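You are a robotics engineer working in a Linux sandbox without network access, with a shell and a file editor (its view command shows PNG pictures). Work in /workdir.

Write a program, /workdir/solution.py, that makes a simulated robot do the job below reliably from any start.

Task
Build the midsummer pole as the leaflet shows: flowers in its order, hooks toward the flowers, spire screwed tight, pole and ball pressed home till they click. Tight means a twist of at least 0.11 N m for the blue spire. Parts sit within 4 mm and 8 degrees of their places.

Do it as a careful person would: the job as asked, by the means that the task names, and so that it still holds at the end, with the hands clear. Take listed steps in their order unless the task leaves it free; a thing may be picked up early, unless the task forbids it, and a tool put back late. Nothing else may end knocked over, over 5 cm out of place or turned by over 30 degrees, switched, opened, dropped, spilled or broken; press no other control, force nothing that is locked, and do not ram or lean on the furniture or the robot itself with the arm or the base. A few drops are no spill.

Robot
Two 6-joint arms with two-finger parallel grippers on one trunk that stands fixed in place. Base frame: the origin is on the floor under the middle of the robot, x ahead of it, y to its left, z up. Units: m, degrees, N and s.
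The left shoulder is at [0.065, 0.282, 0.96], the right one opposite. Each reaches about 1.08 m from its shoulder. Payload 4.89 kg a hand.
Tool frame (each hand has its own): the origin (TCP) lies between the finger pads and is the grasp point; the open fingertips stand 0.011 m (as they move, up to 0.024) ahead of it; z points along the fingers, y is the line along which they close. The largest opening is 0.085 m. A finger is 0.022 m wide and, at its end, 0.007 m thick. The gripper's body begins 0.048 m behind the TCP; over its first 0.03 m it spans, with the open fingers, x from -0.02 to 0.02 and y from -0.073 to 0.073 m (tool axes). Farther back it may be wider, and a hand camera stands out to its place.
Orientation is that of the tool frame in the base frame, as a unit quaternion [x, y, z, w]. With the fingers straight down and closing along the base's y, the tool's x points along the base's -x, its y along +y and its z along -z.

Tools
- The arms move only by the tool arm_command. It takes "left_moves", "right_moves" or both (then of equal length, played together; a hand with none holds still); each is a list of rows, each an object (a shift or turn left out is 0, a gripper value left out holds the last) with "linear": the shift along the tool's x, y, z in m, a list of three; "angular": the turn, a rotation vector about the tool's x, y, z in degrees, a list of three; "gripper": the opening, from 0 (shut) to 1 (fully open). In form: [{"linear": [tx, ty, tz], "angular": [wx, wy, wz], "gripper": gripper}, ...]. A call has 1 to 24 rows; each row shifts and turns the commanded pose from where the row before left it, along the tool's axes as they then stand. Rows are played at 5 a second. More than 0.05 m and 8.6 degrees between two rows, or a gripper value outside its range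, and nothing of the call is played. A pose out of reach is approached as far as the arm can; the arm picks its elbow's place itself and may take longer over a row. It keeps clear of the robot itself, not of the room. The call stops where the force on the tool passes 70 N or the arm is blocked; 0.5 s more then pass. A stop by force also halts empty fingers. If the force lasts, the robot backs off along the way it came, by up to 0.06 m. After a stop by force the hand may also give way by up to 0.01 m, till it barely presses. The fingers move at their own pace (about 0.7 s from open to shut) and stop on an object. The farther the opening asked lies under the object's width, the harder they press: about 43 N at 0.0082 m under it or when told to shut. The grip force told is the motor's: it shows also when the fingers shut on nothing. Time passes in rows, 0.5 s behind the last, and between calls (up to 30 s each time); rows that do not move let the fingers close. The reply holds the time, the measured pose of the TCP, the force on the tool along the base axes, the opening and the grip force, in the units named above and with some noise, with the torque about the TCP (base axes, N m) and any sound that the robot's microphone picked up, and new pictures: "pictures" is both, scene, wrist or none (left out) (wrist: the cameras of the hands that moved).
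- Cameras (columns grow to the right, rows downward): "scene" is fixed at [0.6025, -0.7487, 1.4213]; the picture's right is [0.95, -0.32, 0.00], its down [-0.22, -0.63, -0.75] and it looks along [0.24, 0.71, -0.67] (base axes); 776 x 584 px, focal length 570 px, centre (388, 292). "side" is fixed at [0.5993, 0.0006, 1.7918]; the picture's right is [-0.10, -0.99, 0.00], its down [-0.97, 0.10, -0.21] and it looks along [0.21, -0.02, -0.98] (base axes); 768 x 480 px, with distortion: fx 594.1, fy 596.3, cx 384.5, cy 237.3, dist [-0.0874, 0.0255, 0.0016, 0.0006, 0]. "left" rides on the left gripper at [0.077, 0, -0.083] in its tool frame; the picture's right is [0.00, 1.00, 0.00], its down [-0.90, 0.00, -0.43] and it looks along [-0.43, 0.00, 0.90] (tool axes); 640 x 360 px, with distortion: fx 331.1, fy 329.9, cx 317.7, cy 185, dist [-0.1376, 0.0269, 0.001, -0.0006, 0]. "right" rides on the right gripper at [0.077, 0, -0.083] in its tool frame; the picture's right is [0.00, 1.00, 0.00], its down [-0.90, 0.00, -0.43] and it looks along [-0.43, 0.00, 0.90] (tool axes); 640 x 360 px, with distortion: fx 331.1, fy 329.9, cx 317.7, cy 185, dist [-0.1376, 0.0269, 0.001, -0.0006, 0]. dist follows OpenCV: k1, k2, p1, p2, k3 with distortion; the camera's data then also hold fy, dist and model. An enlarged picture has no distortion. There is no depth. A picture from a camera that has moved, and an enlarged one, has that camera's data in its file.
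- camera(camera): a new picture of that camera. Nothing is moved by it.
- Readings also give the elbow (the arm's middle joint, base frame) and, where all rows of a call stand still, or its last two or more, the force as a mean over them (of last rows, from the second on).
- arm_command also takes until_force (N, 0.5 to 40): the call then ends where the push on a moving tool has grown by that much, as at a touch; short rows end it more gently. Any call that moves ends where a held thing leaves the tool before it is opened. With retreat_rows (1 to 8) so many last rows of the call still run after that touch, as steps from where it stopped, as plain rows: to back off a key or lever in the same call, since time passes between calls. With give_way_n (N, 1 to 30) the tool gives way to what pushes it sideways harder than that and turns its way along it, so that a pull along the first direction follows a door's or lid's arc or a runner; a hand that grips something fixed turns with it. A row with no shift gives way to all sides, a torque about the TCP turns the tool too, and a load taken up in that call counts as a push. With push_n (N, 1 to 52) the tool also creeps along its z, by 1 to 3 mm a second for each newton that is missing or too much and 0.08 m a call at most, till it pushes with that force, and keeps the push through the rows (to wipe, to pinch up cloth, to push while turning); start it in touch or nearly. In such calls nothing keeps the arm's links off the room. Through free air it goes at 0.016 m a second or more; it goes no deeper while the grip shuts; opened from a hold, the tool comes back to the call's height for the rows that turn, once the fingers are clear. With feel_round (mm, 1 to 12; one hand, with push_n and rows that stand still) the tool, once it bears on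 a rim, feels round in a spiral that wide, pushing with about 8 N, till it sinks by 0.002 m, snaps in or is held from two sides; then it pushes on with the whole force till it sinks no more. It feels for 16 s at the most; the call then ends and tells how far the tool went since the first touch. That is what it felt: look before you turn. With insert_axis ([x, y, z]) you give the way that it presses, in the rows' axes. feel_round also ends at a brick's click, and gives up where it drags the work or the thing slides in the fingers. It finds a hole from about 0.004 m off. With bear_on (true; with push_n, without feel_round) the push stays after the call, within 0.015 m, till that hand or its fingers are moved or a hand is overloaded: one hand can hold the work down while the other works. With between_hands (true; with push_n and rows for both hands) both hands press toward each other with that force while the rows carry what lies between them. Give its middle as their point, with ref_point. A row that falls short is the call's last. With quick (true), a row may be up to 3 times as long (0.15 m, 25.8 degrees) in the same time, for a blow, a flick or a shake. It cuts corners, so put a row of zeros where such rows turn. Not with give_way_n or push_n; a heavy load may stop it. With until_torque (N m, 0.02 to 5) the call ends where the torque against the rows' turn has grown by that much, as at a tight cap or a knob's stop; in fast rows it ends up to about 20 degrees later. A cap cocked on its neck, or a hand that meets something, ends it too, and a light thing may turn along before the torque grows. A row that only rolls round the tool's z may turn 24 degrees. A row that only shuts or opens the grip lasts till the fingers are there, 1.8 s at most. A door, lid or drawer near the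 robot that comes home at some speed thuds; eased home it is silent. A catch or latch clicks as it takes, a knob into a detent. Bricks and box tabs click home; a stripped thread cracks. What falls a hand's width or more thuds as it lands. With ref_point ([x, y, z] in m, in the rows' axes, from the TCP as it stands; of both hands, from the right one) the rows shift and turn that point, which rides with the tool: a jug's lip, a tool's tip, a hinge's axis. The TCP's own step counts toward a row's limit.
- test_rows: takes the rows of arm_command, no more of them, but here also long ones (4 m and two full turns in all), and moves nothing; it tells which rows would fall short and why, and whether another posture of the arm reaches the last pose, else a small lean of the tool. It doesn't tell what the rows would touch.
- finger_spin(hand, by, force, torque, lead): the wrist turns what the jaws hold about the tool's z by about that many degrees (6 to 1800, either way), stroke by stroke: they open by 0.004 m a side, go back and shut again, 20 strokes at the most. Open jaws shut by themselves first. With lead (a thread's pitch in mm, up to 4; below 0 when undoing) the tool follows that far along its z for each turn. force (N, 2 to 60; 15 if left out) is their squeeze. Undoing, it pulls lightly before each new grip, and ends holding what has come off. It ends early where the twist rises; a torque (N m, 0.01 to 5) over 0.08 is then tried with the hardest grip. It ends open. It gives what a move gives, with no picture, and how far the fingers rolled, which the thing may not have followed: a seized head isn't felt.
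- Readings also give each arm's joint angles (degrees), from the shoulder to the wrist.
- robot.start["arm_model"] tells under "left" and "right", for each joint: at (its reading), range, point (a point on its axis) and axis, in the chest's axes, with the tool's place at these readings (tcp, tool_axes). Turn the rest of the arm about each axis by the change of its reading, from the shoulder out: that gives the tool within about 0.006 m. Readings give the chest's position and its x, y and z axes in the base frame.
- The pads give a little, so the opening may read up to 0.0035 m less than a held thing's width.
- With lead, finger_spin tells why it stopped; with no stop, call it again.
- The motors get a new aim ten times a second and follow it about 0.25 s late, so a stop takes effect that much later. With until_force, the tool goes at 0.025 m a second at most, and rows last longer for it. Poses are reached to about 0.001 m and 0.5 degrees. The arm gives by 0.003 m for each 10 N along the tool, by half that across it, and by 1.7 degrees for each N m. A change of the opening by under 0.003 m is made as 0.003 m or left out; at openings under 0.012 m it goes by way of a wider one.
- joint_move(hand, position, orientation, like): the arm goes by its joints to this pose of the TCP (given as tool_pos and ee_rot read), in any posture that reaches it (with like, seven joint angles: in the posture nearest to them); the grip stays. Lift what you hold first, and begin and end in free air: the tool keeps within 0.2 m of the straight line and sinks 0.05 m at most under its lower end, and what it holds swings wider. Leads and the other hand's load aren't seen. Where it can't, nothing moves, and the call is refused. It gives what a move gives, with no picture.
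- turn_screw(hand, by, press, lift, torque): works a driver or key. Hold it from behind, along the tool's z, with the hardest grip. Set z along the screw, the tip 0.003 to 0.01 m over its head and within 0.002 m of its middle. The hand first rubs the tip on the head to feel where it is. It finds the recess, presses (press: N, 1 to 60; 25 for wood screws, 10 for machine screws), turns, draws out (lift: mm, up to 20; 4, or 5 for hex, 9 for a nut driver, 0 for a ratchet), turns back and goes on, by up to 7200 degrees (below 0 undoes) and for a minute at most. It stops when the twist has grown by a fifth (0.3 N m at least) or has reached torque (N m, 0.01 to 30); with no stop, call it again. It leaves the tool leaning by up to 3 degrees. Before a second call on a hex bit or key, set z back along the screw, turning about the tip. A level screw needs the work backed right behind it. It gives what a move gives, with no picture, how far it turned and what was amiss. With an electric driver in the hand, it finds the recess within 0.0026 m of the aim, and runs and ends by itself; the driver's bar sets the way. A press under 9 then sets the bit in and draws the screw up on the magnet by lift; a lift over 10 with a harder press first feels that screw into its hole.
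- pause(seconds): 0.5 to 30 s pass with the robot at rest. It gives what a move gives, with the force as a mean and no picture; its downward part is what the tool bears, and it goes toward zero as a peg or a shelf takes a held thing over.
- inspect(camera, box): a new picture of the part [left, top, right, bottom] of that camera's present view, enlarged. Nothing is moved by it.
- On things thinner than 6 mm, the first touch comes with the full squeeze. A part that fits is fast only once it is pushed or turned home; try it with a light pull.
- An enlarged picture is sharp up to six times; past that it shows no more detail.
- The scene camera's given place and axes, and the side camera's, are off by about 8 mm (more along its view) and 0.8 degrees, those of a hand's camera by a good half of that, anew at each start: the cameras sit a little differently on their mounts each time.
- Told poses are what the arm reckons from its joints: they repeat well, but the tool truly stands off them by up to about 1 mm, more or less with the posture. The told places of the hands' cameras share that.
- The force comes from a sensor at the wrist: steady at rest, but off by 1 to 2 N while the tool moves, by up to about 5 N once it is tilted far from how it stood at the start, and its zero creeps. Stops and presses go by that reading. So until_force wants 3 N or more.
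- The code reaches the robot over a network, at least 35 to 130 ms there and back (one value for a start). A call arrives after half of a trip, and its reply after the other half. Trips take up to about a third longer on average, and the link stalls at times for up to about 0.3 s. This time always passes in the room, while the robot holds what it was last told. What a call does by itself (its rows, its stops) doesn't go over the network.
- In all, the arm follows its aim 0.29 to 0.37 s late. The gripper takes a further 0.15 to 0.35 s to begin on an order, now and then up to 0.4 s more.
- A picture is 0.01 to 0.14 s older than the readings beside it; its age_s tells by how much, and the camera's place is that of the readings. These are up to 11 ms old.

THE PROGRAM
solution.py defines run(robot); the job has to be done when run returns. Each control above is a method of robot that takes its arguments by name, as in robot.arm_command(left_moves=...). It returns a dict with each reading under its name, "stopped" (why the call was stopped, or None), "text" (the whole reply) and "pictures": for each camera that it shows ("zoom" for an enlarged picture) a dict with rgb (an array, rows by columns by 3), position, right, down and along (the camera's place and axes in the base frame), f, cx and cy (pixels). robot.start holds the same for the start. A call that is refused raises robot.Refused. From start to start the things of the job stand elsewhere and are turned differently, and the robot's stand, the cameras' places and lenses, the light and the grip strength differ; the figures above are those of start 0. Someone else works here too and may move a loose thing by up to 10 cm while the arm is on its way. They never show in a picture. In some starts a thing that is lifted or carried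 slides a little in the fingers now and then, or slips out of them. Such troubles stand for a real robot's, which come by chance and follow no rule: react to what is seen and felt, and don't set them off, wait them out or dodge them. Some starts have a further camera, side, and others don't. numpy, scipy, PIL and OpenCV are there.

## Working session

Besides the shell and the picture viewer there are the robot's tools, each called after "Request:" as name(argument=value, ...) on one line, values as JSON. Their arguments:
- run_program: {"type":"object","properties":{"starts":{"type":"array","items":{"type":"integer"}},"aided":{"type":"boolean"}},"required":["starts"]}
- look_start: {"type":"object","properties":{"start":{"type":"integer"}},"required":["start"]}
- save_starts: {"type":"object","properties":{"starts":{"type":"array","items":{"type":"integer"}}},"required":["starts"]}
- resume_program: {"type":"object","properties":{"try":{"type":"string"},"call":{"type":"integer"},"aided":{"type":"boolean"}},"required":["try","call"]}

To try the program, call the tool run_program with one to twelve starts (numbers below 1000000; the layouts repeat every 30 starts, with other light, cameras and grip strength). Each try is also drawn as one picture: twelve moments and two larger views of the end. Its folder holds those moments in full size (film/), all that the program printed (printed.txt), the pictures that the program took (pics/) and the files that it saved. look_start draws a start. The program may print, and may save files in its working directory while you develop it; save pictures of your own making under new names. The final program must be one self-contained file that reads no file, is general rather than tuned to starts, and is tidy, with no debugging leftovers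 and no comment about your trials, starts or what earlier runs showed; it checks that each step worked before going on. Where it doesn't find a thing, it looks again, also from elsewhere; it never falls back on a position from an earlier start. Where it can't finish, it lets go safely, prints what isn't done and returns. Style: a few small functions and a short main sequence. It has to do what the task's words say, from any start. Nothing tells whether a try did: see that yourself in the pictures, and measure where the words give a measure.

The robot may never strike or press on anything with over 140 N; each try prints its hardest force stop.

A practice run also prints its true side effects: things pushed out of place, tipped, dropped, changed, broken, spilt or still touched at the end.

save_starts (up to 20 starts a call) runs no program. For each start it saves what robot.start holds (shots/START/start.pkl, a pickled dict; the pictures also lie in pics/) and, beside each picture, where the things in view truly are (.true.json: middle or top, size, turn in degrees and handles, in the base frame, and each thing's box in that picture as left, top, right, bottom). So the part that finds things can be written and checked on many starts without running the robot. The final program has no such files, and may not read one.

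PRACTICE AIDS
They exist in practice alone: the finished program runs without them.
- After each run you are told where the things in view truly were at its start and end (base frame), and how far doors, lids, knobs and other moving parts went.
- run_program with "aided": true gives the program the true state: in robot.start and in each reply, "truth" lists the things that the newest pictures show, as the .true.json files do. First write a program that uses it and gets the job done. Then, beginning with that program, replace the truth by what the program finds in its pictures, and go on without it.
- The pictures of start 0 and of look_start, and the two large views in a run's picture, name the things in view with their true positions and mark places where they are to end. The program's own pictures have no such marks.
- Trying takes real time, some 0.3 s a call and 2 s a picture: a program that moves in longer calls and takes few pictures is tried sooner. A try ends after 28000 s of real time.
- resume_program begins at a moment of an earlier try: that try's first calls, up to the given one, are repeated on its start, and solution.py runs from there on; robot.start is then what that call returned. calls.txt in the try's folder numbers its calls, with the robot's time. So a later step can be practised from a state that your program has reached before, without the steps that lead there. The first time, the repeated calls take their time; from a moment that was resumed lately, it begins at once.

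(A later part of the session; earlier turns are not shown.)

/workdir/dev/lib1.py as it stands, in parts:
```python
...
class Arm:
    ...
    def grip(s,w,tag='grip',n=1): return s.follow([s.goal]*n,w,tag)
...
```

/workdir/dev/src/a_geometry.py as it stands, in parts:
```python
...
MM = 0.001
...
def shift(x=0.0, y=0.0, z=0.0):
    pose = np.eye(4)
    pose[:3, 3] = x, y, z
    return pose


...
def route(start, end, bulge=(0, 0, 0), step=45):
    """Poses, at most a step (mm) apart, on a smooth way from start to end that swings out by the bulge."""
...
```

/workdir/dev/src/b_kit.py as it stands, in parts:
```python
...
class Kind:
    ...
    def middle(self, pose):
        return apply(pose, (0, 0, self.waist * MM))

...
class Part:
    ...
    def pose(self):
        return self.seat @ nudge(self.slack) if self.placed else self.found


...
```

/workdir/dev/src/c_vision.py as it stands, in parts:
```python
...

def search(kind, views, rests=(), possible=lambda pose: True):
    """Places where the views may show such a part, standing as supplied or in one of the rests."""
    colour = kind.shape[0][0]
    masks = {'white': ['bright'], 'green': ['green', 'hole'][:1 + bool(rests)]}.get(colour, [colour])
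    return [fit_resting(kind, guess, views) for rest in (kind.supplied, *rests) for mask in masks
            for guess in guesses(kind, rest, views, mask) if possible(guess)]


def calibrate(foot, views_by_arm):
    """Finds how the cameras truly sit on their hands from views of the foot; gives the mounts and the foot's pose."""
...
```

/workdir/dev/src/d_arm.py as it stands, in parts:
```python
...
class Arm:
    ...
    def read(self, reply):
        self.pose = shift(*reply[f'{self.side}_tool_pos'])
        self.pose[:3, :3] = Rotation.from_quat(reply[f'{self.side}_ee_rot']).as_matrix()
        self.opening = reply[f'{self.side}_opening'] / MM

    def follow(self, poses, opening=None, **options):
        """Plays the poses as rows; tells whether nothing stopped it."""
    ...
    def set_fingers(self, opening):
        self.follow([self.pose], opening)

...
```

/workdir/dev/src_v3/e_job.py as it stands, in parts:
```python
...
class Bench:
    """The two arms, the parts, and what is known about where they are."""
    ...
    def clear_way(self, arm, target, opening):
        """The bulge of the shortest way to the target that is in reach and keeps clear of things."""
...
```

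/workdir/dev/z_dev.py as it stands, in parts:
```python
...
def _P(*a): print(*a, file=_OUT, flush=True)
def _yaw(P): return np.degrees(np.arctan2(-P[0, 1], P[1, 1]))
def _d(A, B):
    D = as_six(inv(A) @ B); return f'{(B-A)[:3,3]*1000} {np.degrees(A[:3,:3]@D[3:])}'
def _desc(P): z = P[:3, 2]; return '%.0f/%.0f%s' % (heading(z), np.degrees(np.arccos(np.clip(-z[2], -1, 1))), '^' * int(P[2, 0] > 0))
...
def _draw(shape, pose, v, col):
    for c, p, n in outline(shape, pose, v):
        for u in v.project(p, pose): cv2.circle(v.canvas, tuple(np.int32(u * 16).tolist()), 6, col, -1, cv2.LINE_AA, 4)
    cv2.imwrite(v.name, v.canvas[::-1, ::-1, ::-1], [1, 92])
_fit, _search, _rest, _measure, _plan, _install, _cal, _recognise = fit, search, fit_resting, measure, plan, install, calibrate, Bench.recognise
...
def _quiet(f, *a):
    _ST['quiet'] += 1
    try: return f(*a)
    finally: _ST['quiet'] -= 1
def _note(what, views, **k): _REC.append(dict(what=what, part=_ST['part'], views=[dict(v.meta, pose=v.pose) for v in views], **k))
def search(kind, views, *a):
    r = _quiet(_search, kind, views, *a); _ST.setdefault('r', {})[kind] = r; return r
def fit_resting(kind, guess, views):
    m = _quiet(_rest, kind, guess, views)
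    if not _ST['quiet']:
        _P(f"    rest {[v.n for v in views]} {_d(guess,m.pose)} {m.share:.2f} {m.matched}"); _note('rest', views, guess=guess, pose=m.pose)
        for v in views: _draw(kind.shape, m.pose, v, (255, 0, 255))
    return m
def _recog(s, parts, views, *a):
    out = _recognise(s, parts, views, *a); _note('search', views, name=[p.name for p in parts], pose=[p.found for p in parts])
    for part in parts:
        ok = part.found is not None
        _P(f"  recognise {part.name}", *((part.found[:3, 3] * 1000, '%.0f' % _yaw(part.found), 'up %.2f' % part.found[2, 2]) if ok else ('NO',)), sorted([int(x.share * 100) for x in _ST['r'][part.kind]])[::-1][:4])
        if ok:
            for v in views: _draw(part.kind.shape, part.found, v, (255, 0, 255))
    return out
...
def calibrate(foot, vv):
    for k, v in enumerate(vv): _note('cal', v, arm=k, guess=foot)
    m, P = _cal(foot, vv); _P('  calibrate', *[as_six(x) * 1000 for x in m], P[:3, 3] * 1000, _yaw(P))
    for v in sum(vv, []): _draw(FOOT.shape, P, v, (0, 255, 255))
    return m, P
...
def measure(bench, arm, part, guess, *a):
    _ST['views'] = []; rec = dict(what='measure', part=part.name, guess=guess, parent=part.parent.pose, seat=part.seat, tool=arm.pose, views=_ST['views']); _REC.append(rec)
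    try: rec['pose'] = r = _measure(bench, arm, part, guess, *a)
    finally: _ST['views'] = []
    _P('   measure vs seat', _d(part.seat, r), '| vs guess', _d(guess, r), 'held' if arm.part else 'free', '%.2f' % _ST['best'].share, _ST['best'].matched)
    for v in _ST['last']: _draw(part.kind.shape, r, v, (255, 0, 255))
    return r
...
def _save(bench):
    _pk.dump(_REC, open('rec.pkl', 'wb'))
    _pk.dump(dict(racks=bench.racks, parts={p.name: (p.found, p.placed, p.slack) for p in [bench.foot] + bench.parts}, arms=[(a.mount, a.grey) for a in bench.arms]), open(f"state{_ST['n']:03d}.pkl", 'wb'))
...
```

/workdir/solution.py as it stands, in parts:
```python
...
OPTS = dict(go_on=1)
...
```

```bash
cd /workdir/dev; cat src/f_job.py; cat z_dev.py; cat build.sh
```

```text
# ---------------------------------------------------------------- the steps

def approach(bench, part):
    """Brings a hand before the part and looks closely where it is; gives the plan for it."""
    kind = part.kind
    for _ in range(6):
        if part.found is None:
            bench.find(part)
        first, views = plan(bench, part), []
        arm, ready = first.arm, part.pose @ first.take @ shift(z=-.06)
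        if kind is POLE:    # only its square top shows how it is turned
            views = [bench.look(arm, apply(part.pose, (0, 0, .2)), .24, azimuth, 25, .12) for azimuth in (-35, 10)]
        bench.travel(arm, ready, first.grip.opening)
        views.append(arm.view(kind.middle(part.pose), .04 + np.ptp(kind.solid[:, 1:], axis=0).max()))
        match = fit_resting(kind, part.pose, views)
        part.found = match.pose if match.matched[-1] > .3 * match.looked[-1] + 3 else None
        if part.found is not None:
            for way in plan(bench, part), first:
                if way.arm is arm and close(ready, part.pose @ way.take @ shift(z=-.06), 15, 16):
                    return way
    raise Mishap(f'the {part.name} is not seen clearly')


def pick(bench, part):
    """Takes the part and lifts it; gives the plan for it."""
    way = approach(bench, part)
    arm, target = way.arm, part.pose @ way.take
    arm.move(target @ shift(z=-.06), opening=way.grip.opening)
    arm.move(target, until_force=8)
    arm.part, arm.grip, arm.hold, arm.heard = part, way.grip, way.hold, ''
    if close(arm.pose, target, 3, 3):
        arm.set_fingers(0)
    if abs(arm.opening - way.grip.width) > 4:
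        let_go(arm)
        part.found = None
        raise Mishap(f'the fingers missed the {part.name}')
    withdraw(arm)
    return way


def check_grip(arm):
    if not arm.holding:
        raise Mishap(f'the {arm.part.name} is not in the hand')


def withdraw(arm):
    """Lifts the held part clear of what it rests on, or off its seat."""
    kind, seat = arm.part.kind, arm.part.seat
    off = kind.middle(arm.pose @ inv(arm.hold)) - kind.middle(seat)
    if norm(off[:2]) > .015 or off[2] < -.015:
        arm.move(shift(z=.045) @ arm.pose)
    elif arm.move(shift(z=(kind.depth + kind.waits[1]) * MM - off[2]) @ arm.pose, until_force=8):
        arm.move(shift(*-kind.waits[0] * MM * seat[:3, 0]) @ arm.pose, until_force=8)


def let_go(arm):
    arm.set_fingers(min(arm.grip.opening, arm.grip.width + 10))
    arm.part = None
    arm.move(arm.pose @ shift(z=-.06))


def put_down(bench, arm, pose):
    bench.travel(arm, shift(z=.04) @ pose @ arm.hold)
    check_grip(arm)
    arm.follow(line(arm.pose, (0, 0, -.045), 3), until_force=4)
    arm.part.found = pose
    let_go(arm)


def fetch(bench, part):
    """Gets the part into a hand that can mount it, with a change of grip on the table if need be; gives the arm."""
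    for _ in range(4):
        way = pick(bench, part)
        if way.stopover is None:
            return way.arm
        put_down(bench, way.arm, way.stopover)
    raise Mishap(f'there is no grip to mount the {part.name} with')


def watch(bench, arm, part):
    """Sets the other hand's camera on the seat, about square to the working hand."""
    other = bench.other(arm)
    working = heading((part.seat @ arm.hold)[:3, 2])
    azimuth = arm.outward * np.clip(arm.outward * working + 100, 25, 80)
    spot = apply(part.seat, (0, 0, (part.kind.depth + 15) * MM))
    poses = [other.eye_on(spot, distance, azimuth, tilt) for distance, tilt in product((.33, .38), (42, 52, 62))]
    pose = min(poses, key=lambda pose: other.strain(pose) > 100 or bench.apart(other, pose) < ELBOW_ROOM)
    if not close(other.pose, pose, 20, 8):
        bench.travel(other, pose)


def register(bench, parent, views, spot):
    """Finds the parent, with what is on it, in the views, and trims each view to agree with that at the spot."""
    shape = [(colour, apply(inv(parent.pose) @ part.pose, cloud)) for part in [bench.foot] + bench.parts
             if part is parent or part.parent is parent and part.placed for colour, cloud in part.kind.shape]
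    frame, turning = shift(*parent.pose[:3, 3]), bool(parent.kind.symmetry)
    match = fit(shape, parent.pose, views, frame, (8, 8, 0, 0, 0, 5 * turning))
    if match.share < .5 and turning:
        match = best_of([match] + [fit(shape, parent.pose @ turn('z', yaw), views, frame, (8, 8, 0, 0, 0, 5))
                                   for yaw in (-14, -7, 7)])
    if match.share < .25:
        bench.find_foot()
        raise Mishap(f'the {parent.name} is not where it was')
    if parent.kind.symmetry == 360 and parent.placed:
        bench.foot.found = shift(*(match.pose - parent.pose)[:3, 3]) @ bench.foot.pose
        parent.slack = as_six(inv(parent.seat) @ match.pose)
    else:
        bench.foot.found = match.pose @ inv(parent.pose) @ bench.foot.pose
    for view in views:
        frame = shift(*spot - view.pose[:3, 3]) @ view.pose
        seen = fit(shape, parent.pose, [view], frame, (.5, .5, 0, 0, 0, 0), (2, 2, 1.2, 1.2)).pose
        view.pose = parent.pose @ inv(seen) @ view.pose


def measure(bench, arm, part):
    """Sees the part, in the hand or on its seat, from the working hand and from the side; gives its pose."""
    kind = part.kind

    def expected():
        return arm.pose @ inv(arm.hold) if arm.part else part.seat

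    watch(bench, arm, part)
    spot = (apply(part.seat, (0, 0, kind.depth * MM)) + apply(expected(), (0, 0, kind.waist * MM / 2))) / 2
    views = [hand.view(spot, .12 + np.ptp(kind.solid[:, 1]) / 4) for hand in (arm, bench.other(arm))]
    register(bench, part.parent, views, spot)
    guess = expected()
    frame = shift(*kind.middle(guess)) @ turn('z', heading(arm.pose[:3, 2]))
    freedom = (6, 3, 6, 2, 6, 6 * bool(kind.symmetry))
    sags = [shift(z=-sag * MM) for sag in ((0, 7, 14, 21) if arm.part else (0, -7))]
    match = best_of([fit(kind.shape, guess, views, frame, freedom, (3, 3, 2, 1.2, 1.2))]
                    + [fit(kind.shape, sag @ guess, views, sag @ frame, freedom) for sag in sags])
    if match.share < .25:
        raise Mishap(f'the {part.name} is not seen')
    return match.pose


def align(bench, arm, part):
    """Brings the part before its seat and finds how it sits in the fingers."""
    kind = part.kind
    waiting = shift(-kind.waits[0] * MM, 0, (kind.depth + kind.waits[1]) * MM)
    for _ in range(4):
        before = part.seat @ waiting @ arm.hold
        bench.travel(arm, before)
        check_grip(arm)
        arm.hold = inv(measure(bench, arm, part)) @ arm.pose
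        if close(before, part.seat @ waiting @ arm.hold, 5, 4):
            return
    raise Mishap(f'the {part.name} does not hold still')


def lower(arm, part):
    """Lowers the part onto its seat, feeling for the way in if it catches."""
    kind = part.kind

    def height():
        return (arm.pose @ inv(arm.hold) - part.seat)[2, 3]

    if not arm.move(part.seat @ shift(z=(kind.depth + min(kind.waits[1], 3)) * MM) @ arm.hold, until_force=5):
        raise Mishap(f'the {part.name} met something')
    for _ in range(2):
        slow = min(height() + 1.5 * MM, .024)
        poses = line(arm.pose, (0, 0, -slow), 1.5)
        arm.follow(poses + line(poses[-1], (0, 0, slow - height() - 1.6 * MM), 5), until_force=6)
        check_grip(arm)
        if height() < 5.5 * MM:
            return
        arm.follow([arm.pose] * 3, push_n=6, feel_round=3, insert_axis=(-arm.pose[2, :3]).tolist())
        if height() < 5.5 * MM:
            return
    raise Mishap(f'the {part.name} does not go in')


def click(arm, part):
    for force in (18, 25, 32):
        if 'snap' not in arm.heard:
            arm.follow(line(arm.pose, (0, 0, -.016), 1), until_force=force)
    if 'snap' not in arm.heard:
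        raise Mishap(f'the {part.name} did not click')


def screw(bench, arm, part):
    """Turns the spire down in strokes, until a stroke meets a twist well over the one asked right at its start."""
    bench.travel(bench.other(arm), bench.other(arm).home)
    axis = shift(*part.seat[:3, 3])
    stroke = [axis @ turn('z', 35 - 20 * arm.outward - angle) @ arm.grip.pose for angle in (0, 2, 4, 7, *range(10, 71, 5))]
    for _ in range(30):
        arm.set_fingers(arm.grip.width + 10)
        arm.move(stroke[0])
        arm.set_fingers(0)
        check_grip(arm)
        if not arm.follow(stroke[1:], until_torque=.2) and close(arm.pose, stroke[0], 10, 25):
            return
    let_go(arm)
    raise Mishap('the spire does not get tight')


def mount(bench, part):
    kind = part.kind
    arm = next((arm for arm in bench.arms if arm.part), None) or fetch(bench, part)
    align(bench, arm, part)
    lower(arm, part)
    if kind.clicks:
        click(arm, part)
    if kind is SPIRE:
        screw(bench, arm, part)
    let_go(arm)
    part.found, part.placed = part.seat, kind.clicks or kind is SPIRE     # a click or the twist is proof enough
    if not kind.clicks:
        part.found = measure(bench, arm, part)
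        middle = shift(z=kind.waist * MM)
        if not part.placed and not close(part.found @ middle, part.seat @ middle, 3.5, 7):
            raise Mishap(f'the {part.name} is not in its place')
        part.slack, part.placed = as_six(inv(part.seat) @ part.found) * (1, 1, 0, 0, 0, 1), True


def install(bench, part):
    """Mounts the part; after a mishap it draws back and tries again."""
    for _ in range(5):
        try:
            mount(bench, part)
        except Mishap as trouble:
            print(f'Trouble: {trouble}.')
            for arm in bench.arms:
                if arm.holding:
                    withdraw(arm)
                elif arm.part:
                    let_go(arm)
                    part.found = None
        if part.placed:
            return
    raise Mishap(f'the {part.name} could not be mounted')


def stand_back(bench):
    """Puts down what is still in a hand, and takes both hands clear."""
    for arm in sorted(bench.arms, key=lambda arm: arm.part is None):
        try:
            if arm.part:
                ways = ((*handling(bench, arm.part, pose)(arm, arm.grip), pose) for pose in stopovers(bench, arm.part))
                _, arm.hold, pose = next((way for way in ways if way[0] < 100), (0, arm.hold, arm.part.found))
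                put_down(bench, arm, pose)
            bench.travel(arm, arm.home)
        except (Mishap, arm.robot.Refused) as trouble:
            print(f'The {arm.side} hand could not be taken clear: {trouble}.')


def run(robot):
    bench = Bench(robot)
    try:
        bench.survey()
        for part in bench.parts:
            install(bench, part)
    except (Mishap, robot.Refused) as trouble:
        print(f'Stopped: {trouble}. Not done:', ', '.join(part.name for part in bench.parts if not part.placed))
    stand_back(bench)


# ======== development wrapper (not part of the final program)
import pickle as _pk, sys as _sys, time as _time, traceback as _tb
np.set_printoptions(precision=1, suppress=True, linewidth=220)
_OUT = open('out.txt', 'w'); _REC = []; _ST = dict(n=OPTS.get('call', 0), t=0, part='survey', quiet=0)
def _P(*a): print(*a, file=_OUT, flush=True)
def _yaw(P): return np.degrees(np.arctan2(-P[0, 1], P[1, 1]))
def _d(A, B):
    D = as_six(inv(A) @ B); return f'{(B-A)[:3,3]*1000} {np.degrees(A[:3,:3]@D[3:])}'
def _desc(P): z = P[:3, 2]; return '%.0f/%.0f%s' % (heading(z), np.degrees(np.arccos(np.clip(-z[2], -1, 1))), '^' * int(P[2, 0] > 0))
def _who():
    f = _sys._getframe(2); o = []
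    while f and len(o) < 2:
        if f.f_code.co_name not in ('follow', 'move', 'call', '<listcomp>', '<genexpr>', 'wrapped'): o.append(f.f_code.co_name)
        f = f.f_back
    return '<'.join(o)
class _Proxy:
    def __init__(s, r): s.r = r; s.start = r.start; s.Refused = r.Refused
    def __getattr__(s, name):
        def call(**k):
            r = getattr(s.r, name)(**k); _ST['n'] += 1
            if name == 'inspect': _ST['pic'] = r['pictures']['zoom']
            elif 'time' in r:
                h = 'left' if 'left_moves' in k else 'right'; _ST['t'] = r['time']
                ex = [l.split('; the commanded')[0][:150] for l in r['text'].split('\n') if not l.startswith(('time', 'left_', 'right_', 'chest')) and 'joints allow' not in l]
                _P(f"  {_ST['n']} t={r['time']} {h[0]} {_who()} n={len(k.get(h+'_moves',()))} p={np.array(r[h+'_tool_pos'])*1000} F={np.array(r[h+'_ft_force'])} Tz={r[h+'_ft_torque'][2]} o={r[h+'_opening']*1000:.1f}", *ex)
            return r
        return call
_View = View
class View(_View):
    def __init__(s, picture, *a):
        super().__init__(picture, *a); s.n = _ST['n']; s.canvas = picture['rgb'].copy(); s.k = 0; s.name = f"v{s.n:03d}_{_ST['part'].replace(' ','')}.jpg"
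        s.meta = dict(n=s.n, pic={k: v for k, v in picture.items() if k != 'rgb'}, grey=s.grey, distance=s.pixel * s.f)
        cv2.imwrite(s.name, s.canvas[::-1, ::-1, ::-1])
def _draw(shape, pose, v, col):
    for c, p, n in outline(shape, pose, v):
        for u in v.project(p, pose): cv2.circle(v.canvas, tuple(np.int32(u * 16).tolist()), 6, col, -1, cv2.LINE_AA, 4)
    cv2.imwrite(v.name, v.canvas[::-1, ::-1, ::-1], [1, 92])
_fit, _search, _rest, _measure, _plan, _install, _cal, _recognise = fit, search, fit_resting, measure, plan, install, calibrate, Bench.recognise
def fit(shape, guess, views, frame, freedom, *a):
    m = _fit(shape, guess, views, frame, freedom, *a)
    if not _ST['quiet']:
        _P(f"    fit {shape[0][0]} {[v.n for v in views]} {_d(guess,m.pose)} {m.share:.2f} {m.matched}")
        if len(views) == 1: _draw(shape, m.pose, views[0], (0, 255, 255))
        _ST['last'] = views
    return m
_best = best_of
def best_of(m): _ST['best'] = r = _best(m); return r
def _quiet(f, *a):
    _ST['quiet'] += 1
    try: return f(*a)
    finally: _ST['quiet'] -= 1
def _note(what, views, **k): _REC.append(dict(what=what, part=_ST['part'], views=[dict(v.meta, pose=v.pose) for v in views], **k))
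def search(kind, views, *a):
    r = _quiet(_search, kind, views, *a); _ST.setdefault('r', {})[kind] = r; return r
def fit_resting(kind, guess, views):
    m = _quiet(_rest, kind, guess, views)
    if not _ST['quiet']:
        _P(f"    rest {[v.n for v in views]} {_d(guess,m.pose)} {m.share:.2f} {m.matched}"); _note('rest', views, guess=guess, pose=m.pose)
        for v in views: _draw(kind.shape, m.pose, v, (255, 0, 255))
    return m
def _recog(s, parts, views, *a):
    out = _recognise(s, parts, views, *a); _note('search', views, name=[p.name for p in parts], pose=[p.found for p in parts])
    for part in parts:
        ok = part.found is not None
        _P(f"  recognise {part.name}", *((part.found[:3, 3] * 1000, '%.0f' % _yaw(part.found), 'up %.2f' % part.found[2, 2]) if ok else ('NO',)), sorted([int(x.share * 100) for x in _ST['r'][part.kind]])[::-1][:4])
        if ok:
            for v in views: _draw(part.kind.shape, part.found, v, (255, 0, 255))
    return out
Bench.recognise = _recog
def calibrate(foot, vv):
    for k, v in enumerate(vv): _note('cal', v, arm=k, guess=foot)
    m, P = _cal(foot, vv); _P('  calibrate', *[as_six(x) * 1000 for x in m], P[:3, 3] * 1000, _yaw(P))
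    for v in sum(vv, []): _draw(FOOT.shape, P, v, (0, 255, 255))
    return m, P
_view = Arm.view
def _v(s, *a):
    v = _view(s, *a); _ST.setdefault('views', []).append(dict(v.meta, pose=v.pose)); return v
Arm.view = _v
def measure(bench, arm, part, guess, *a):
    _ST['views'] = []; rec = dict(what='measure', part=part.name, guess=guess, parent=part.parent.pose, seat=part.seat, tool=arm.pose, views=_ST['views']); _REC.append(rec)
    try: rec['pose'] = r = _measure(bench, arm, part, guess, *a)
    finally: _ST['views'] = []
    _P('   measure vs seat', _d(part.seat, r), '| vs guess', _d(guess, r), 'held' if arm.part else 'free', '%.2f' % _ST['best'].share, _ST['best'].matched)
    for v in _ST['last']: _draw(part.kind.shape, r, v, (255, 0, 255))
    return r
def plan(bench, part, *a):
    t = _time.time(); r = _plan(bench, part, *a)
    if not a: _P(f"   plan {r[0].side} {_desc(part.pose@r[1])} > {_desc(part.seat@r[2])} cpu {_time.time()-t:.1f}")
    return r
def _save(bench):
    _pk.dump(_REC, open('rec.pkl', 'wb'))
    _pk.dump(dict(racks=bench.racks, parts={p.name: (p.found, p.placed, p.slack) for p in [bench.foot] + bench.parts}, arms=[(a.mount, a.grey) for a in bench.arms]), open(f"state{_ST['n']:03d}.pkl", 'wb'))
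def install(bench, part):
    _ST['part'] = part.name; _ST['bench'] = bench
    if part.placed or _ST.get('over') or any(k in part.name for k in OPTS.get('skip', ())): return
    _save(bench); _P(f"== {part.name} after call {_ST['n']} t={_ST['t']}")
    try: _install(bench, part)
    except Mishap as e:
        _P('!! MISHAP', e)
        _r = bench.arms[0].robot.r.camera(camera='scene')['pictures']['scene']['rgb']; _ST['n'] += 1; cv2.imwrite(f"v{_ST['n']:03d}_scene.jpeg", _r[..., ::-1])
        if not OPTS.get('go_on') or part.kind in (POLE, LONG_BAR, SLEEVE, SHORT_BAR, SPIRE): raise
        for arm in bench.arms:
            if arm.part: let_go(arm)
        part.placed = True
    _ST['over'] = part.name == OPTS.get('stop')
_Mishap = Mishap.__init__
def _mi(s, *a): _Mishap(s, *a); _P('! mishap:', *a)
Mishap.__init__ = _mi
if 'state' in OPTS:
    def _load(s):
        S = _pk.load(open(OPTS['state'], 'rb')); s.racks = S['racks']
        for p in [s.foot] + s.parts: p.found, p.placed, p.slack = S['parts'][p.name]; p.slack = np.zeros(6) + p.slack * (np.size(p.slack) > 1)
        for a, x in zip(s.arms, S['arms']): a.mount, a.grey = x
    Bench.survey = _load
_run = run
def run(robot):
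    t = _time.time()
    if 'state' in OPTS:
        S0 = _pk.load(open(OPTS['state'].rsplit('/', 1)[0] + '/start.pkl', 'rb')); cur = dict(robot.start)
        init = Arm.__init__
        def _init(s, r, side):
            r.start = S0; init(s, r, side); s.read(cur); s.goal = s.pose
        Arm.__init__ = _init
    else: S0 = {k: v for k, v in robot.start.items() if k != 'truth'}
    _pk.dump(S0, open('start.pkl', 'wb'))
    try: _run(_Proxy(robot))
    except Exception: _P(_tb.format_exc()); print(_tb.format_exc()[-400:])
    _pk.dump(_REC, open('rec.pkl', 'wb'))
    if 'bench' in _ST: _save(_ST['bench'])
    _P(f"END t={_ST['t']} real={_time.time()-t:.0f}")
#!/bin/bash
# build.sh            -> clean solution.py ; build.sh "dict(...)" -> with the development wrapper
cd /workdir; cat dev/src/[a-y]_*.py > solution.py
if [ -n "$1" ]; then printf '\n\nOPTS = %s\n' "$1" >> solution.py; cat dev/z_dev.py >> solution.py; fi
python -m py_compile solution.py && wc -l solution.py
```

```bash
cd /workdir/dev; cat fake.py; echo ------; cat t10.py; echo ------; cat t12.py; echo -----; cat held.py; cat o.sh mo.py; ls ..; ls ../runs | tail -20; nproc
```

```text
# kinematic dry run: no pictures, parts known exactly
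exec(open('/workdir/dev/tv.py').read())
def layout(s):
    T=things(s); out={}; P=lambda t,z,x=0:shift(*t['centre'][:2],z)@turn('z',t['yaw']+90)@shift(x)
    S=pickle.load(open(f'/workdir/shots/{s}/start.pkl','rb'))
    w={'large':[],'small':[]}
    for t in T:
        n=t['name']
        if 'flower' in n: out[n]=P(t,.746)
        elif 'wreath' in n: w[n.split()[0]].append(P(t,.746))
        elif 'crossbar' in n: out[n.split()[0]+' bar']=P(t,.74,.015)
        elif 'sleeve' in n: out['sleeve']=P(t,.74)
        elif 'foot' in n: out['foot']=P(t,.74,.02)
        elif 'birch' in n: B=P(t,.746); out['left birch']=B; out['right birch']=B@shift(0,-.075); out['pole']=B@shift(0,-.155); rack=apply(B,block(range(-45,46,6),range(-190,36,6),(18,)))
    for k in w:
        for side,p in zip(('left','right'),w[k]): out[f'{k} {side} wreath']=p
    out['spire']=shift(.69,-.07,.74); out['ball']=shift(.70,.02,.74)
    return S,out,rack
class Fake:
    class Refused(Exception): pass
    def __init__(s,S): s.start=S; s.r={k:v for k,v in S.items() if k.startswith(('left_','right_'))}; s.t=0; s.tw=0; s.bad=set()
    def arm_command(s,**k):
        h='left' if 'left_moves' in k else 'right'; arm=B.arms[h=='right']; P=arm.pose; s.t+=.6
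        for r in k[h+'_moves']:
            q=3 if k.get('quick') else 1
            assert norm(r['linear'])<=.05*q and norm(r['angular'])<=8.6*q,r
            P=P@nudge(np.r_[r['linear'],np.radians(r['angular'])]); s.t+=max(.2,norm(r['linear'])/.025*('until_force' in k))
            if 'gripper' in r: s.r[h+'_opening']=r['gripper']*.085 or CUR.kind.width*MM; s.t+=.5
            st,roll,pts=arm.posture(P); o=B.other(arm); d=norm(pts[:,None]-o.posture(o.pose)[2],axis=2).min()
            if st>.812: s.bad.add(f'reach {h} {CUR.name}')
            if abs(roll)>172: s.bad.add(f'roll {h} {CUR.name}')
            if d<.16: s.bad.add(f'arms {h} {CUR.name}')
            g=gap(B.obstacles(without=CUR),P,gripper_boxes(s.r[h+'_opening']/MM)); s.g=min(s.g,g)
        s.r[h+'_tool_pos']=P[:3,3]; s.r[h+'_ee_rot']=Rotation.from_matrix(P[:3,:3]).as_quat()
        s.tw+=(CUR.kind is SPIRE)
        s.r[h+'_ft_torque']=[0,0,(s.tw>60)*(s.r[h+"_opening"]<.03)]
        return dict(s.r,stopped='x' if s.tw>9 and 'until_torque' in k else None,text='heard: snap'*(k.get('until_force',0)>17))
Arm.view=lambda *a:None
fit_resting=lambda k,g,v:Match(g,np.array([99]),np.array([99]))
measure=lambda b,a,p,g:(watch(b,a,p),g)[1]
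def desc(P): z=P[:3,2]; return '%.0f/%.0f%s'%(heading(z),np.degrees(np.arccos(-z[2])),'^'*int(P[2,0]>0))
_plan=plan
def plan(b,p):
    global LAST; r=_plan(b,p); LAST=f"{p.name[:6]}:{r[0].side[0]} {desc(p.pose@r[1])}>{desc(p.seat@r[2])}"; return r
for s in map(int,sys.argv[1:]):
    S,out,rack=layout(s); R=Fake(S); B=Bench(R); B.racks=rack; t0=time.time(); o=[]
    for p in [B.foot]+B.parts: p.found=out.get(p.name)
    CUR=B.foot; R.g=1
    for v in B.overviews(): pass
    for arm in B.arms:
        for az,t in CALIBRATION: B.look(arm,apply(B.foot.pose,(-.02,0,.024)),.32,az*arm.outward,t)
    o.append(f'survey g{R.g*1000:.0f}')
    for CUR in B.parts:
        if CUR.found is None: continue
        R.g=1
        try: install(B,CUR); o.append(LAST+f' g{R.g*1000:.0f}')
        except Mishap as e: o.append(f'!!{e}'); CUR.placed=True
    print(s,f'sim {R.t:.0f} cpu {time.time()-t0:.0f}',R.bad,' | '.join(o),flush=True)
------
exec(open('/workdir/dev/tv.py').read())
class FR:
    def __init__(s,S): s.start=S
def bench_of(run,k=-1):
    d=f'/workdir/runs/{run}'; B=Bench(FR(pickle.load(open(d+'/start.pkl','rb')))); S=pickle.load(open(sorted(glob.glob(d+'/state*.pkl'))[k],'rb')); B.racks=S['racks']
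    for p in [B.foot]+B.parts: p.found,p.placed,p.slack=S['parts'][p.name]
    return B
if __name__=='__main__':
  for run in sys.argv[1:]:
    B=bench_of(run); p=B.parts[12]; K=p.kind; boxes=gripper_boxes(K.width+SLACK); print(run,p.pose[:3,3],p.seat[:3,3])
    for arm in B.arms:
        o=[]
        for rank,g in K.grips:
            a,b=p.pose@g,p.seat@g; c=shift(z=.029)@b
            if max(arm.posture(a)[0],arm.posture(c)[0])<.86: o.append(f"y{g[1,3]*1000:.0f} t{np.degrees(np.arcsin(g[1,2])):.0f}: {arm.posture(a)[0]:.3f} g{gap(B.obstacles(),a,boxes)*1000:.0f} > {arm.posture(c)[0]:.3f} g{gap(B.obstacles(without=p),b,boxes)*1000:.0f}")
        print(' ',arm.side,' | '.join(o))
------
# offline: take_stock on the survey views, and the lost sleeve on later overviews
exec(open('/workdir/dev/tv.py').read())
class FR:
    def __init__(s,S): s.start=S
for name in sys.argv[1:]:
    R=Run(name); d=R.dir; B=Bench(FR(pickle.load(open(d+'/start.pkl','rb')))); f=sorted(glob.glob(d+'/state*.pkl'))
    S=pickle.load(open(f[0],'rb')); B.foot.found=S['parts']['foot'][0]; rs=[q for q in R.rec if q['what']=='search']
    V=[R.view(m) for m in rs[0]['views']]; t=time.time(); B.take_stock(V)
    bad=[p.name for p in B.parts if p.found is None or min(norm(p.found[:3,3]-S['parts'][q.name][0][:3,3]) for q in B.parts if q.kind is p.kind)>.003]
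    print(name,'cpu %.0f'%(time.time()-t),'differs',bad,'racks',[None if r.found is None else (r.found[:2,3]*1000).round().tolist() for r in B.racks],flush=True)
    racks=[r.found for r in B.racks]
    pickle.dump(racks,open(d+'/racks.pkl','wb'))
    lost=[q for q in rs if q['part']=='sleeve']
    if lost:
        S=pickle.load(open(f[-1],'rb'))
        for p in [B.foot]+B.parts: p.found,p.placed,p.slack=S['parts'][p.name]
        part=B.parts[11]; kind=part.kind; V=[R.view(m) for m in lost[0]['views']]; B.take_stock(V); print(' stock:',part.found is not None); part.found=None; t=time.time()
        rests=[shift(z=l*MM)@r for l in (0,24) for r in kind.rests]; vac=B.vacancy(kind)
        L=sorted(search(kind,V,rests,vac),key=lambda m:-m.share); print(' cpu %.0f'%(time.time()-t),len(L))
        for m in L[:8]: print('  ',kind.middle(m.pose)*1000,m.pose[:3,2],'%.2f'%m.share,vac(m.pose))
        part.found=L[0].pose; t=time.time(); w=plan(B,part); T=part.pose@w.take
        print(' plan',w.cost,w.arm.side,w.grip.width,w.grip.opening,T[:3,2],None if w.stopover is None else (w.stopover[:3,3],w.stopover[:3,2]),time.time()-t)
-----
import sys,re,glob
# in-hand deviations that are large, per run
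for d in sorted(glob.glob(f'/workdir/runs/{sys.argv[1]}_start*'),key=lambda d:int(d.split('start')[1])):
    part=''; o=[]
    for l in open(d+'/out.txt'):
        if l.startswith('=='): part=l[3:].split(' after')[0]
        m=re.search(r'vs guess \[(.*?)\] \[(.*?)\] (held|free) ([\d.]+)',l)
        if m:
            t=[float(x) for x in m[1].split()]; r=[float(x) for x in m[2].split()]
            if (m[3]=='held' and (max(map(abs,t))>3.2 or max(map(abs,r[:2]))>3.5)) or (m[3]=='free' and (max(map(abs,t))>2 or max(map(abs,r[:2]))>3.5 or ('flower' not in part and abs(r[2])>4))) or float(m[4])<.4: o.append(f"{part}:{m[3][0]} {[round(x) for x in t]} {[round(x) for x in r]} {m[4]}".replace(', ',' '))
        if l.startswith('! mishap') and 'not found' not in l and 'no room' not in l: o.append('!'+l[10:].strip())
        if 'feel' in l or 'went since' in l: o.append(f'{part}:feel')
        if 'thud' in l: o.append(f'{part}:THUD')
    print(d.split('/')[-1],'; '.join(o))
#!/bin/bash
# o.sh RUN [from-pattern] [to-pattern] : condensed log
sed -n "/${2:-==}/,/${3:-END}/p" /workdir/runs/$1/out.txt | grep -v "fit [a-z]* \[[0-9]*\] " | grep -v "   plan.*cpu XX" | sed -e 's/stopped in row \([0-9]*\) ([a-z]* hand): the force on the tool changed by as much as was asked/FSTOP\1/' -e 's/stopped in row \([0-9]*\) ([a-z]* hand)/STOP\1/' -e 's/the [a-z]* tool went since the first touch/went/' -e 's/<install//' -e 's/  */ /g' | cut -c1-200
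import sys,glob,cv2,numpy as np
run,cols,*ns=sys.argv[1:]; cols=int(cols); ims=[]
for n in ns:
    r=run
    if ':' in n: r,n=n.split(':')
    f=glob.glob(f'/workdir/runs/{r}/v{int(n):03d}_*.jpg')[0]; im=cv2.imread(f); cv2.putText(im,f.split('/')[-1][:-4],(4,14),0,.5,(255,255,0),1); ims.append(im)
h=max(i.shape[0] for i in ims); w=max(i.shape[1] for i in ims); o=np.zeros(((len(ims)+cols-1)//cols*h,cols*w,3),np.uint8)
for k,i in enumerate(ims): o[k//cols*h:k//cols*h+i.shape[0],k%cols*w:k%cols*w+i.shape[1]]=i
cv2.imwrite('/workdir/dev/m1.png',o)
__pycache__
dev
pics
runs
shots
solution.py
start0
021_start1
021_start2
022_start1
023_start1
024_start3
024_start4
024_start5
024_start6
025_start10
025_start11
025_start12
025_start13
025_start14
025_start15
025_start16
025_start17
025_start18
025_start19
025_start8
025_start9
2
```

```bash
cd /workdir/dev; cp z_dev.py z_dev_v3.py; cat tv.py; python - <<'EOF'
import re
s=open('z_dev.py').read()
s=s.replace("_fit, _search, _rest, _measure, _plan, _install, _cal, _recognise = fit, search, fit_resting, measure, plan, install, calibrate, Bench.recognise",
 "_fit, _search, _rest, _measure, _plan, _install, _cal, _stock, _find, _pick = fit, search, fit_resting, measure, plan, install, calibrate, Bench.take_stock, Bench.find, pick")
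s=s.replace("""def _quiet(f, *a):
    _ST['quiet'] += 1
    try: return f(*a)""","""def _quiet(f, *a, **k):
    _ST['quiet'] += 1
    try: return f(*a, **k)""")
a=s.index("def search(kind, views, *a):"); b=s.index("def fit_resting(")
s=s[:a]+'''def search(kind, views, rests=(), possible=lambda pose: True):
    t = _time.time(); r = _quiet(_search, kind, views, rests, possible); _ST.setdefault('r', {})[kind] = r
    if len(rests):
        top = sorted(r, key=lambda m: -m.share)[:5]; _note('search', views, poses=[(m.pose, m.share) for m in r])
        _P(f"  search {[v.n for v in views]} cpu {_time.time()-t:.0f}", *[f"{kind.middle(m.pose)*1000} up{m.pose[2,2]:.2f} {m.share:.2f}|" for m in top])
        for v in views:
            if top: _draw(kind.shape, top[0].pose, v, (255, 255, 0))
    return r
'''+s[b:]
a=s.index("def _recog("); b=s.index("def calibrate(")
s=s[:a]+'''def _take(s, views):
    _stock(s, views); parts = s.racks + [p for p in s.parts if not p.placed]; _note('stock', views, name=[p.name for p in parts], pose=[p.found for p in parts])
    for part in parts:
        ok = part.found is not None
        _P(f"  stock {part.name}", *((part.found[:3, 3] * 1000, '%.0f' % _yaw(part.found)) if ok else ('NO',)), sorted([int(x.share * 100) for x in _ST['r'][part.kind]])[::-1][:4])
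        if ok:
            for v in views: _draw(part.kind.shape, part.found, v, (255, 0, 255))
Bench.take_stock = _take
def _fnd(s, part):
    _P('  find', part.name); _find(s, part); _P('  found', part.name, part.kind.middle(part.found) * 1000, 'axis', part.found[:3, 2].round(2).tolist())
Bench.find = _fnd
def pick(bench, part):
    way = _pick(bench, part); drops = OPTS.get('drop', {})
    for name in list(drops):
        if name in part.name and way.stopover is None:
            share = drops.pop(name); arm = way.arm; target = part.seat @ shift(-part.kind.waits[0] * MM, 0, (part.kind.depth + part.kind.waits[1]) * MM) @ arm.hold
            poses = route(arm.pose, target, bench.clear_way(arm, target, arm.opening), 28)
            arm.follow(poses[:max(int(len(poses) * share), 1)]); _P('  INJECTED DROP at', arm.pose[:3, 3] * 1000); arm.set_fingers(arm.grip.width + 12); arm.set_fingers(0)
    return way
'''+s[b:]
a=s.index("def measure("); b=s.index("def _save(")
s=s[:a]+'''def measure(bench, arm, part):
    _ST['views'] = []; rec = dict(what='measure', part=part.name, guess=arm.pose @ inv(arm.hold) if arm.part else part.seat, parent=part.parent.pose, seat=part.seat, tool=arm.pose, views=_ST['views']); _REC.append(rec)
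    try: rec['pose'] = r = _measure(bench, arm, part)
    finally: _ST['views'] = []
    _P('   measure vs seat', _d(part.seat, r), '| vs guess', _d(rec['guess'] if arm.part else part.seat, r), 'held' if arm.part else 'free', '%.2f' % _ST['best'].share, _ST['best'].matched)
    for v in _ST['last']: _draw(part.kind.shape, r, v, (255, 0, 255))
    return r
def plan(bench, part):
    t = _time.time(); r = _plan(bench, part); to = part.seat if r.stopover is None else r.stopover
    _P(f"   plan {r.arm.side} c{r.cost:.0f} w{r.grip.width}/{r.grip.opening} {_desc(part.pose@r.take)} > {_desc(to@r.hold)}", '' if r.stopover is None else f'stopover {to[:3,3]*1000} up{to[2,2]:.1f} yaw {_yaw(to):.0f}', f"cpu {_time.time()-t:.1f}")
    return r
'''+s[b:]
s=s.replace("dict(racks=bench.racks,","dict(racks=[r.found for r in bench.racks],")
s=s.replace("S = _pk.load(open(OPTS['state'], 'rb')); s.racks = S['racks']","S = _pk.load(open(OPTS['state'], 'rb'))\n        for r, x in zip(s.racks, S['racks']): r.found = x")
s=s.replace("; s.goal = s.pose","")
open('z_dev.py','w').write(s)
EOF
sed -n 1,200p z_dev.py | grep -n "skip" 
```

```text
import pickle,glob,sys,time,json,os
src=''.join(open(f).read() for f in sorted(glob.glob('/workdir/dev/src/[a-y]_*.py')))
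exec(compile(src,'sol','exec'))
np.set_printoptions(precision=2,suppress=True,linewidth=200)
def yaw_of(P): return np.degrees(np.arctan2(-P[0,1],P[1,1]))
def undist(pic):
    if 'dist' not in pic: return pic
    K=np.array([[pic['f'],0,pic['cx']],[0,pic.get('fy',pic['f']),pic['cy']],[0,0,1.]]); K2=K.copy(); K2[1,1]=K2[0,0]
    q={k:v for k,v in pic.items() if k not in('dist','fy')}; q['rgb']=cv2.undistort(pic['rgb'],K,np.array(pic['dist'],float),None,K2); return q
def draw(im,shape,pose,view,col=(255,0,255)):
    for c,p,n in outline(shape,pose,view):
        for u in view.project(p,pose): cv2.circle(im,tuple(np.int32(u*16).tolist()),8,col,-1,cv2.LINE_AA,4)
    return im
def mont(ims,cols,f='/workdir/dev/m1.png'):
    h=max(i.shape[0] for i in ims); w=max(i.shape[1] for i in ims); R=(len(ims)+cols-1)//cols
    o=np.zeros((R*h,cols*w,3),np.uint8)
    for k,i in enumerate(ims): o[k//cols*h:k//cols*h+i.shape[0],k%cols*w:k%cols*w+i.shape[1]]=i
    cv2.imwrite(f,o[...,::-1])
def things(s):
    out=[]
    for f in glob.glob(f'/workdir/shots/{s}/pics/*.true.json'):
        T=json.load(open(f)); T=T if isinstance(T,list) else T.get('things',T)
        out+=[t for t in T if not any(t['name']==o['name'] and t['centre']==o['centre'] for o in out)]
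    return out
class Run:
    def __init__(s,name):
        s.dir=f'/workdir/runs/{name}'; s.rec=pickle.load(open(s.dir+'/rec.pkl','rb')) if os.path.exists(s.dir+'/rec.pkl') else []
        ns=sorted(int(os.path.basename(f)[1:4]) for f in glob.glob(s.dir+'/v*.jpg')); s.file=dict(zip(ns,sorted(glob.glob(s.dir+'/pics/*_zoom.png'))[-len(ns):]))
    def view(s,m):
        rgb=np.ascontiguousarray(cv2.imread(s.file[m['n']])[...,::-1]); v=View(dict(m['pic'],rgb=rgb),np.eye(4),m['grey'],m['distance']); v.pose=m['pose']; v.im=rgb; v.n=m['n']; return v
    def at(s,n): return [r for r in s.rec if any(v['n']==n for v in r['views'])]
    def v(s,n): return [s.view(v) for v in s.at(n)[-1]['views'] if v['n']==n][0]
PARTS={p.name:p for p in (lambda f,p:[f]+p)(*leaflet())}
def crop(im,u,w=80,h=80,k=4): 
    return cv2.resize(cv2.getRectSubPix(im,(w,h),(float(u[0]),float(u[1]))),None,fx=k,fy=k,interpolation=cv2.INTER_NEAREST)[::-1,::-1]
113:    if part.placed or _ST.get('over') or any(k in part.name for k in OPTS.get('skip', ())): return
```

```bash
cd /workdir; ls runs/025_start8 | grep -v "^v[0-9]" | head -40; ls shots
```

```text
calls.txt
film
film.png
out.txt
pics
printed.txt
rec.pkl
solution.py
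start.pkl
state026.pkl
state042.pkl
state060.pkl
state076.pkl
state092.pkl
state108.pkl
state124.pkl
state140.pkl
state160.pkl
state176.pkl
state196.pkl
state216.pkl
state234.pkl
state237.pkl
0
1
10
11
12
13
14
15
16
17
18
19
2
3
4
5
6
7
8
9
```

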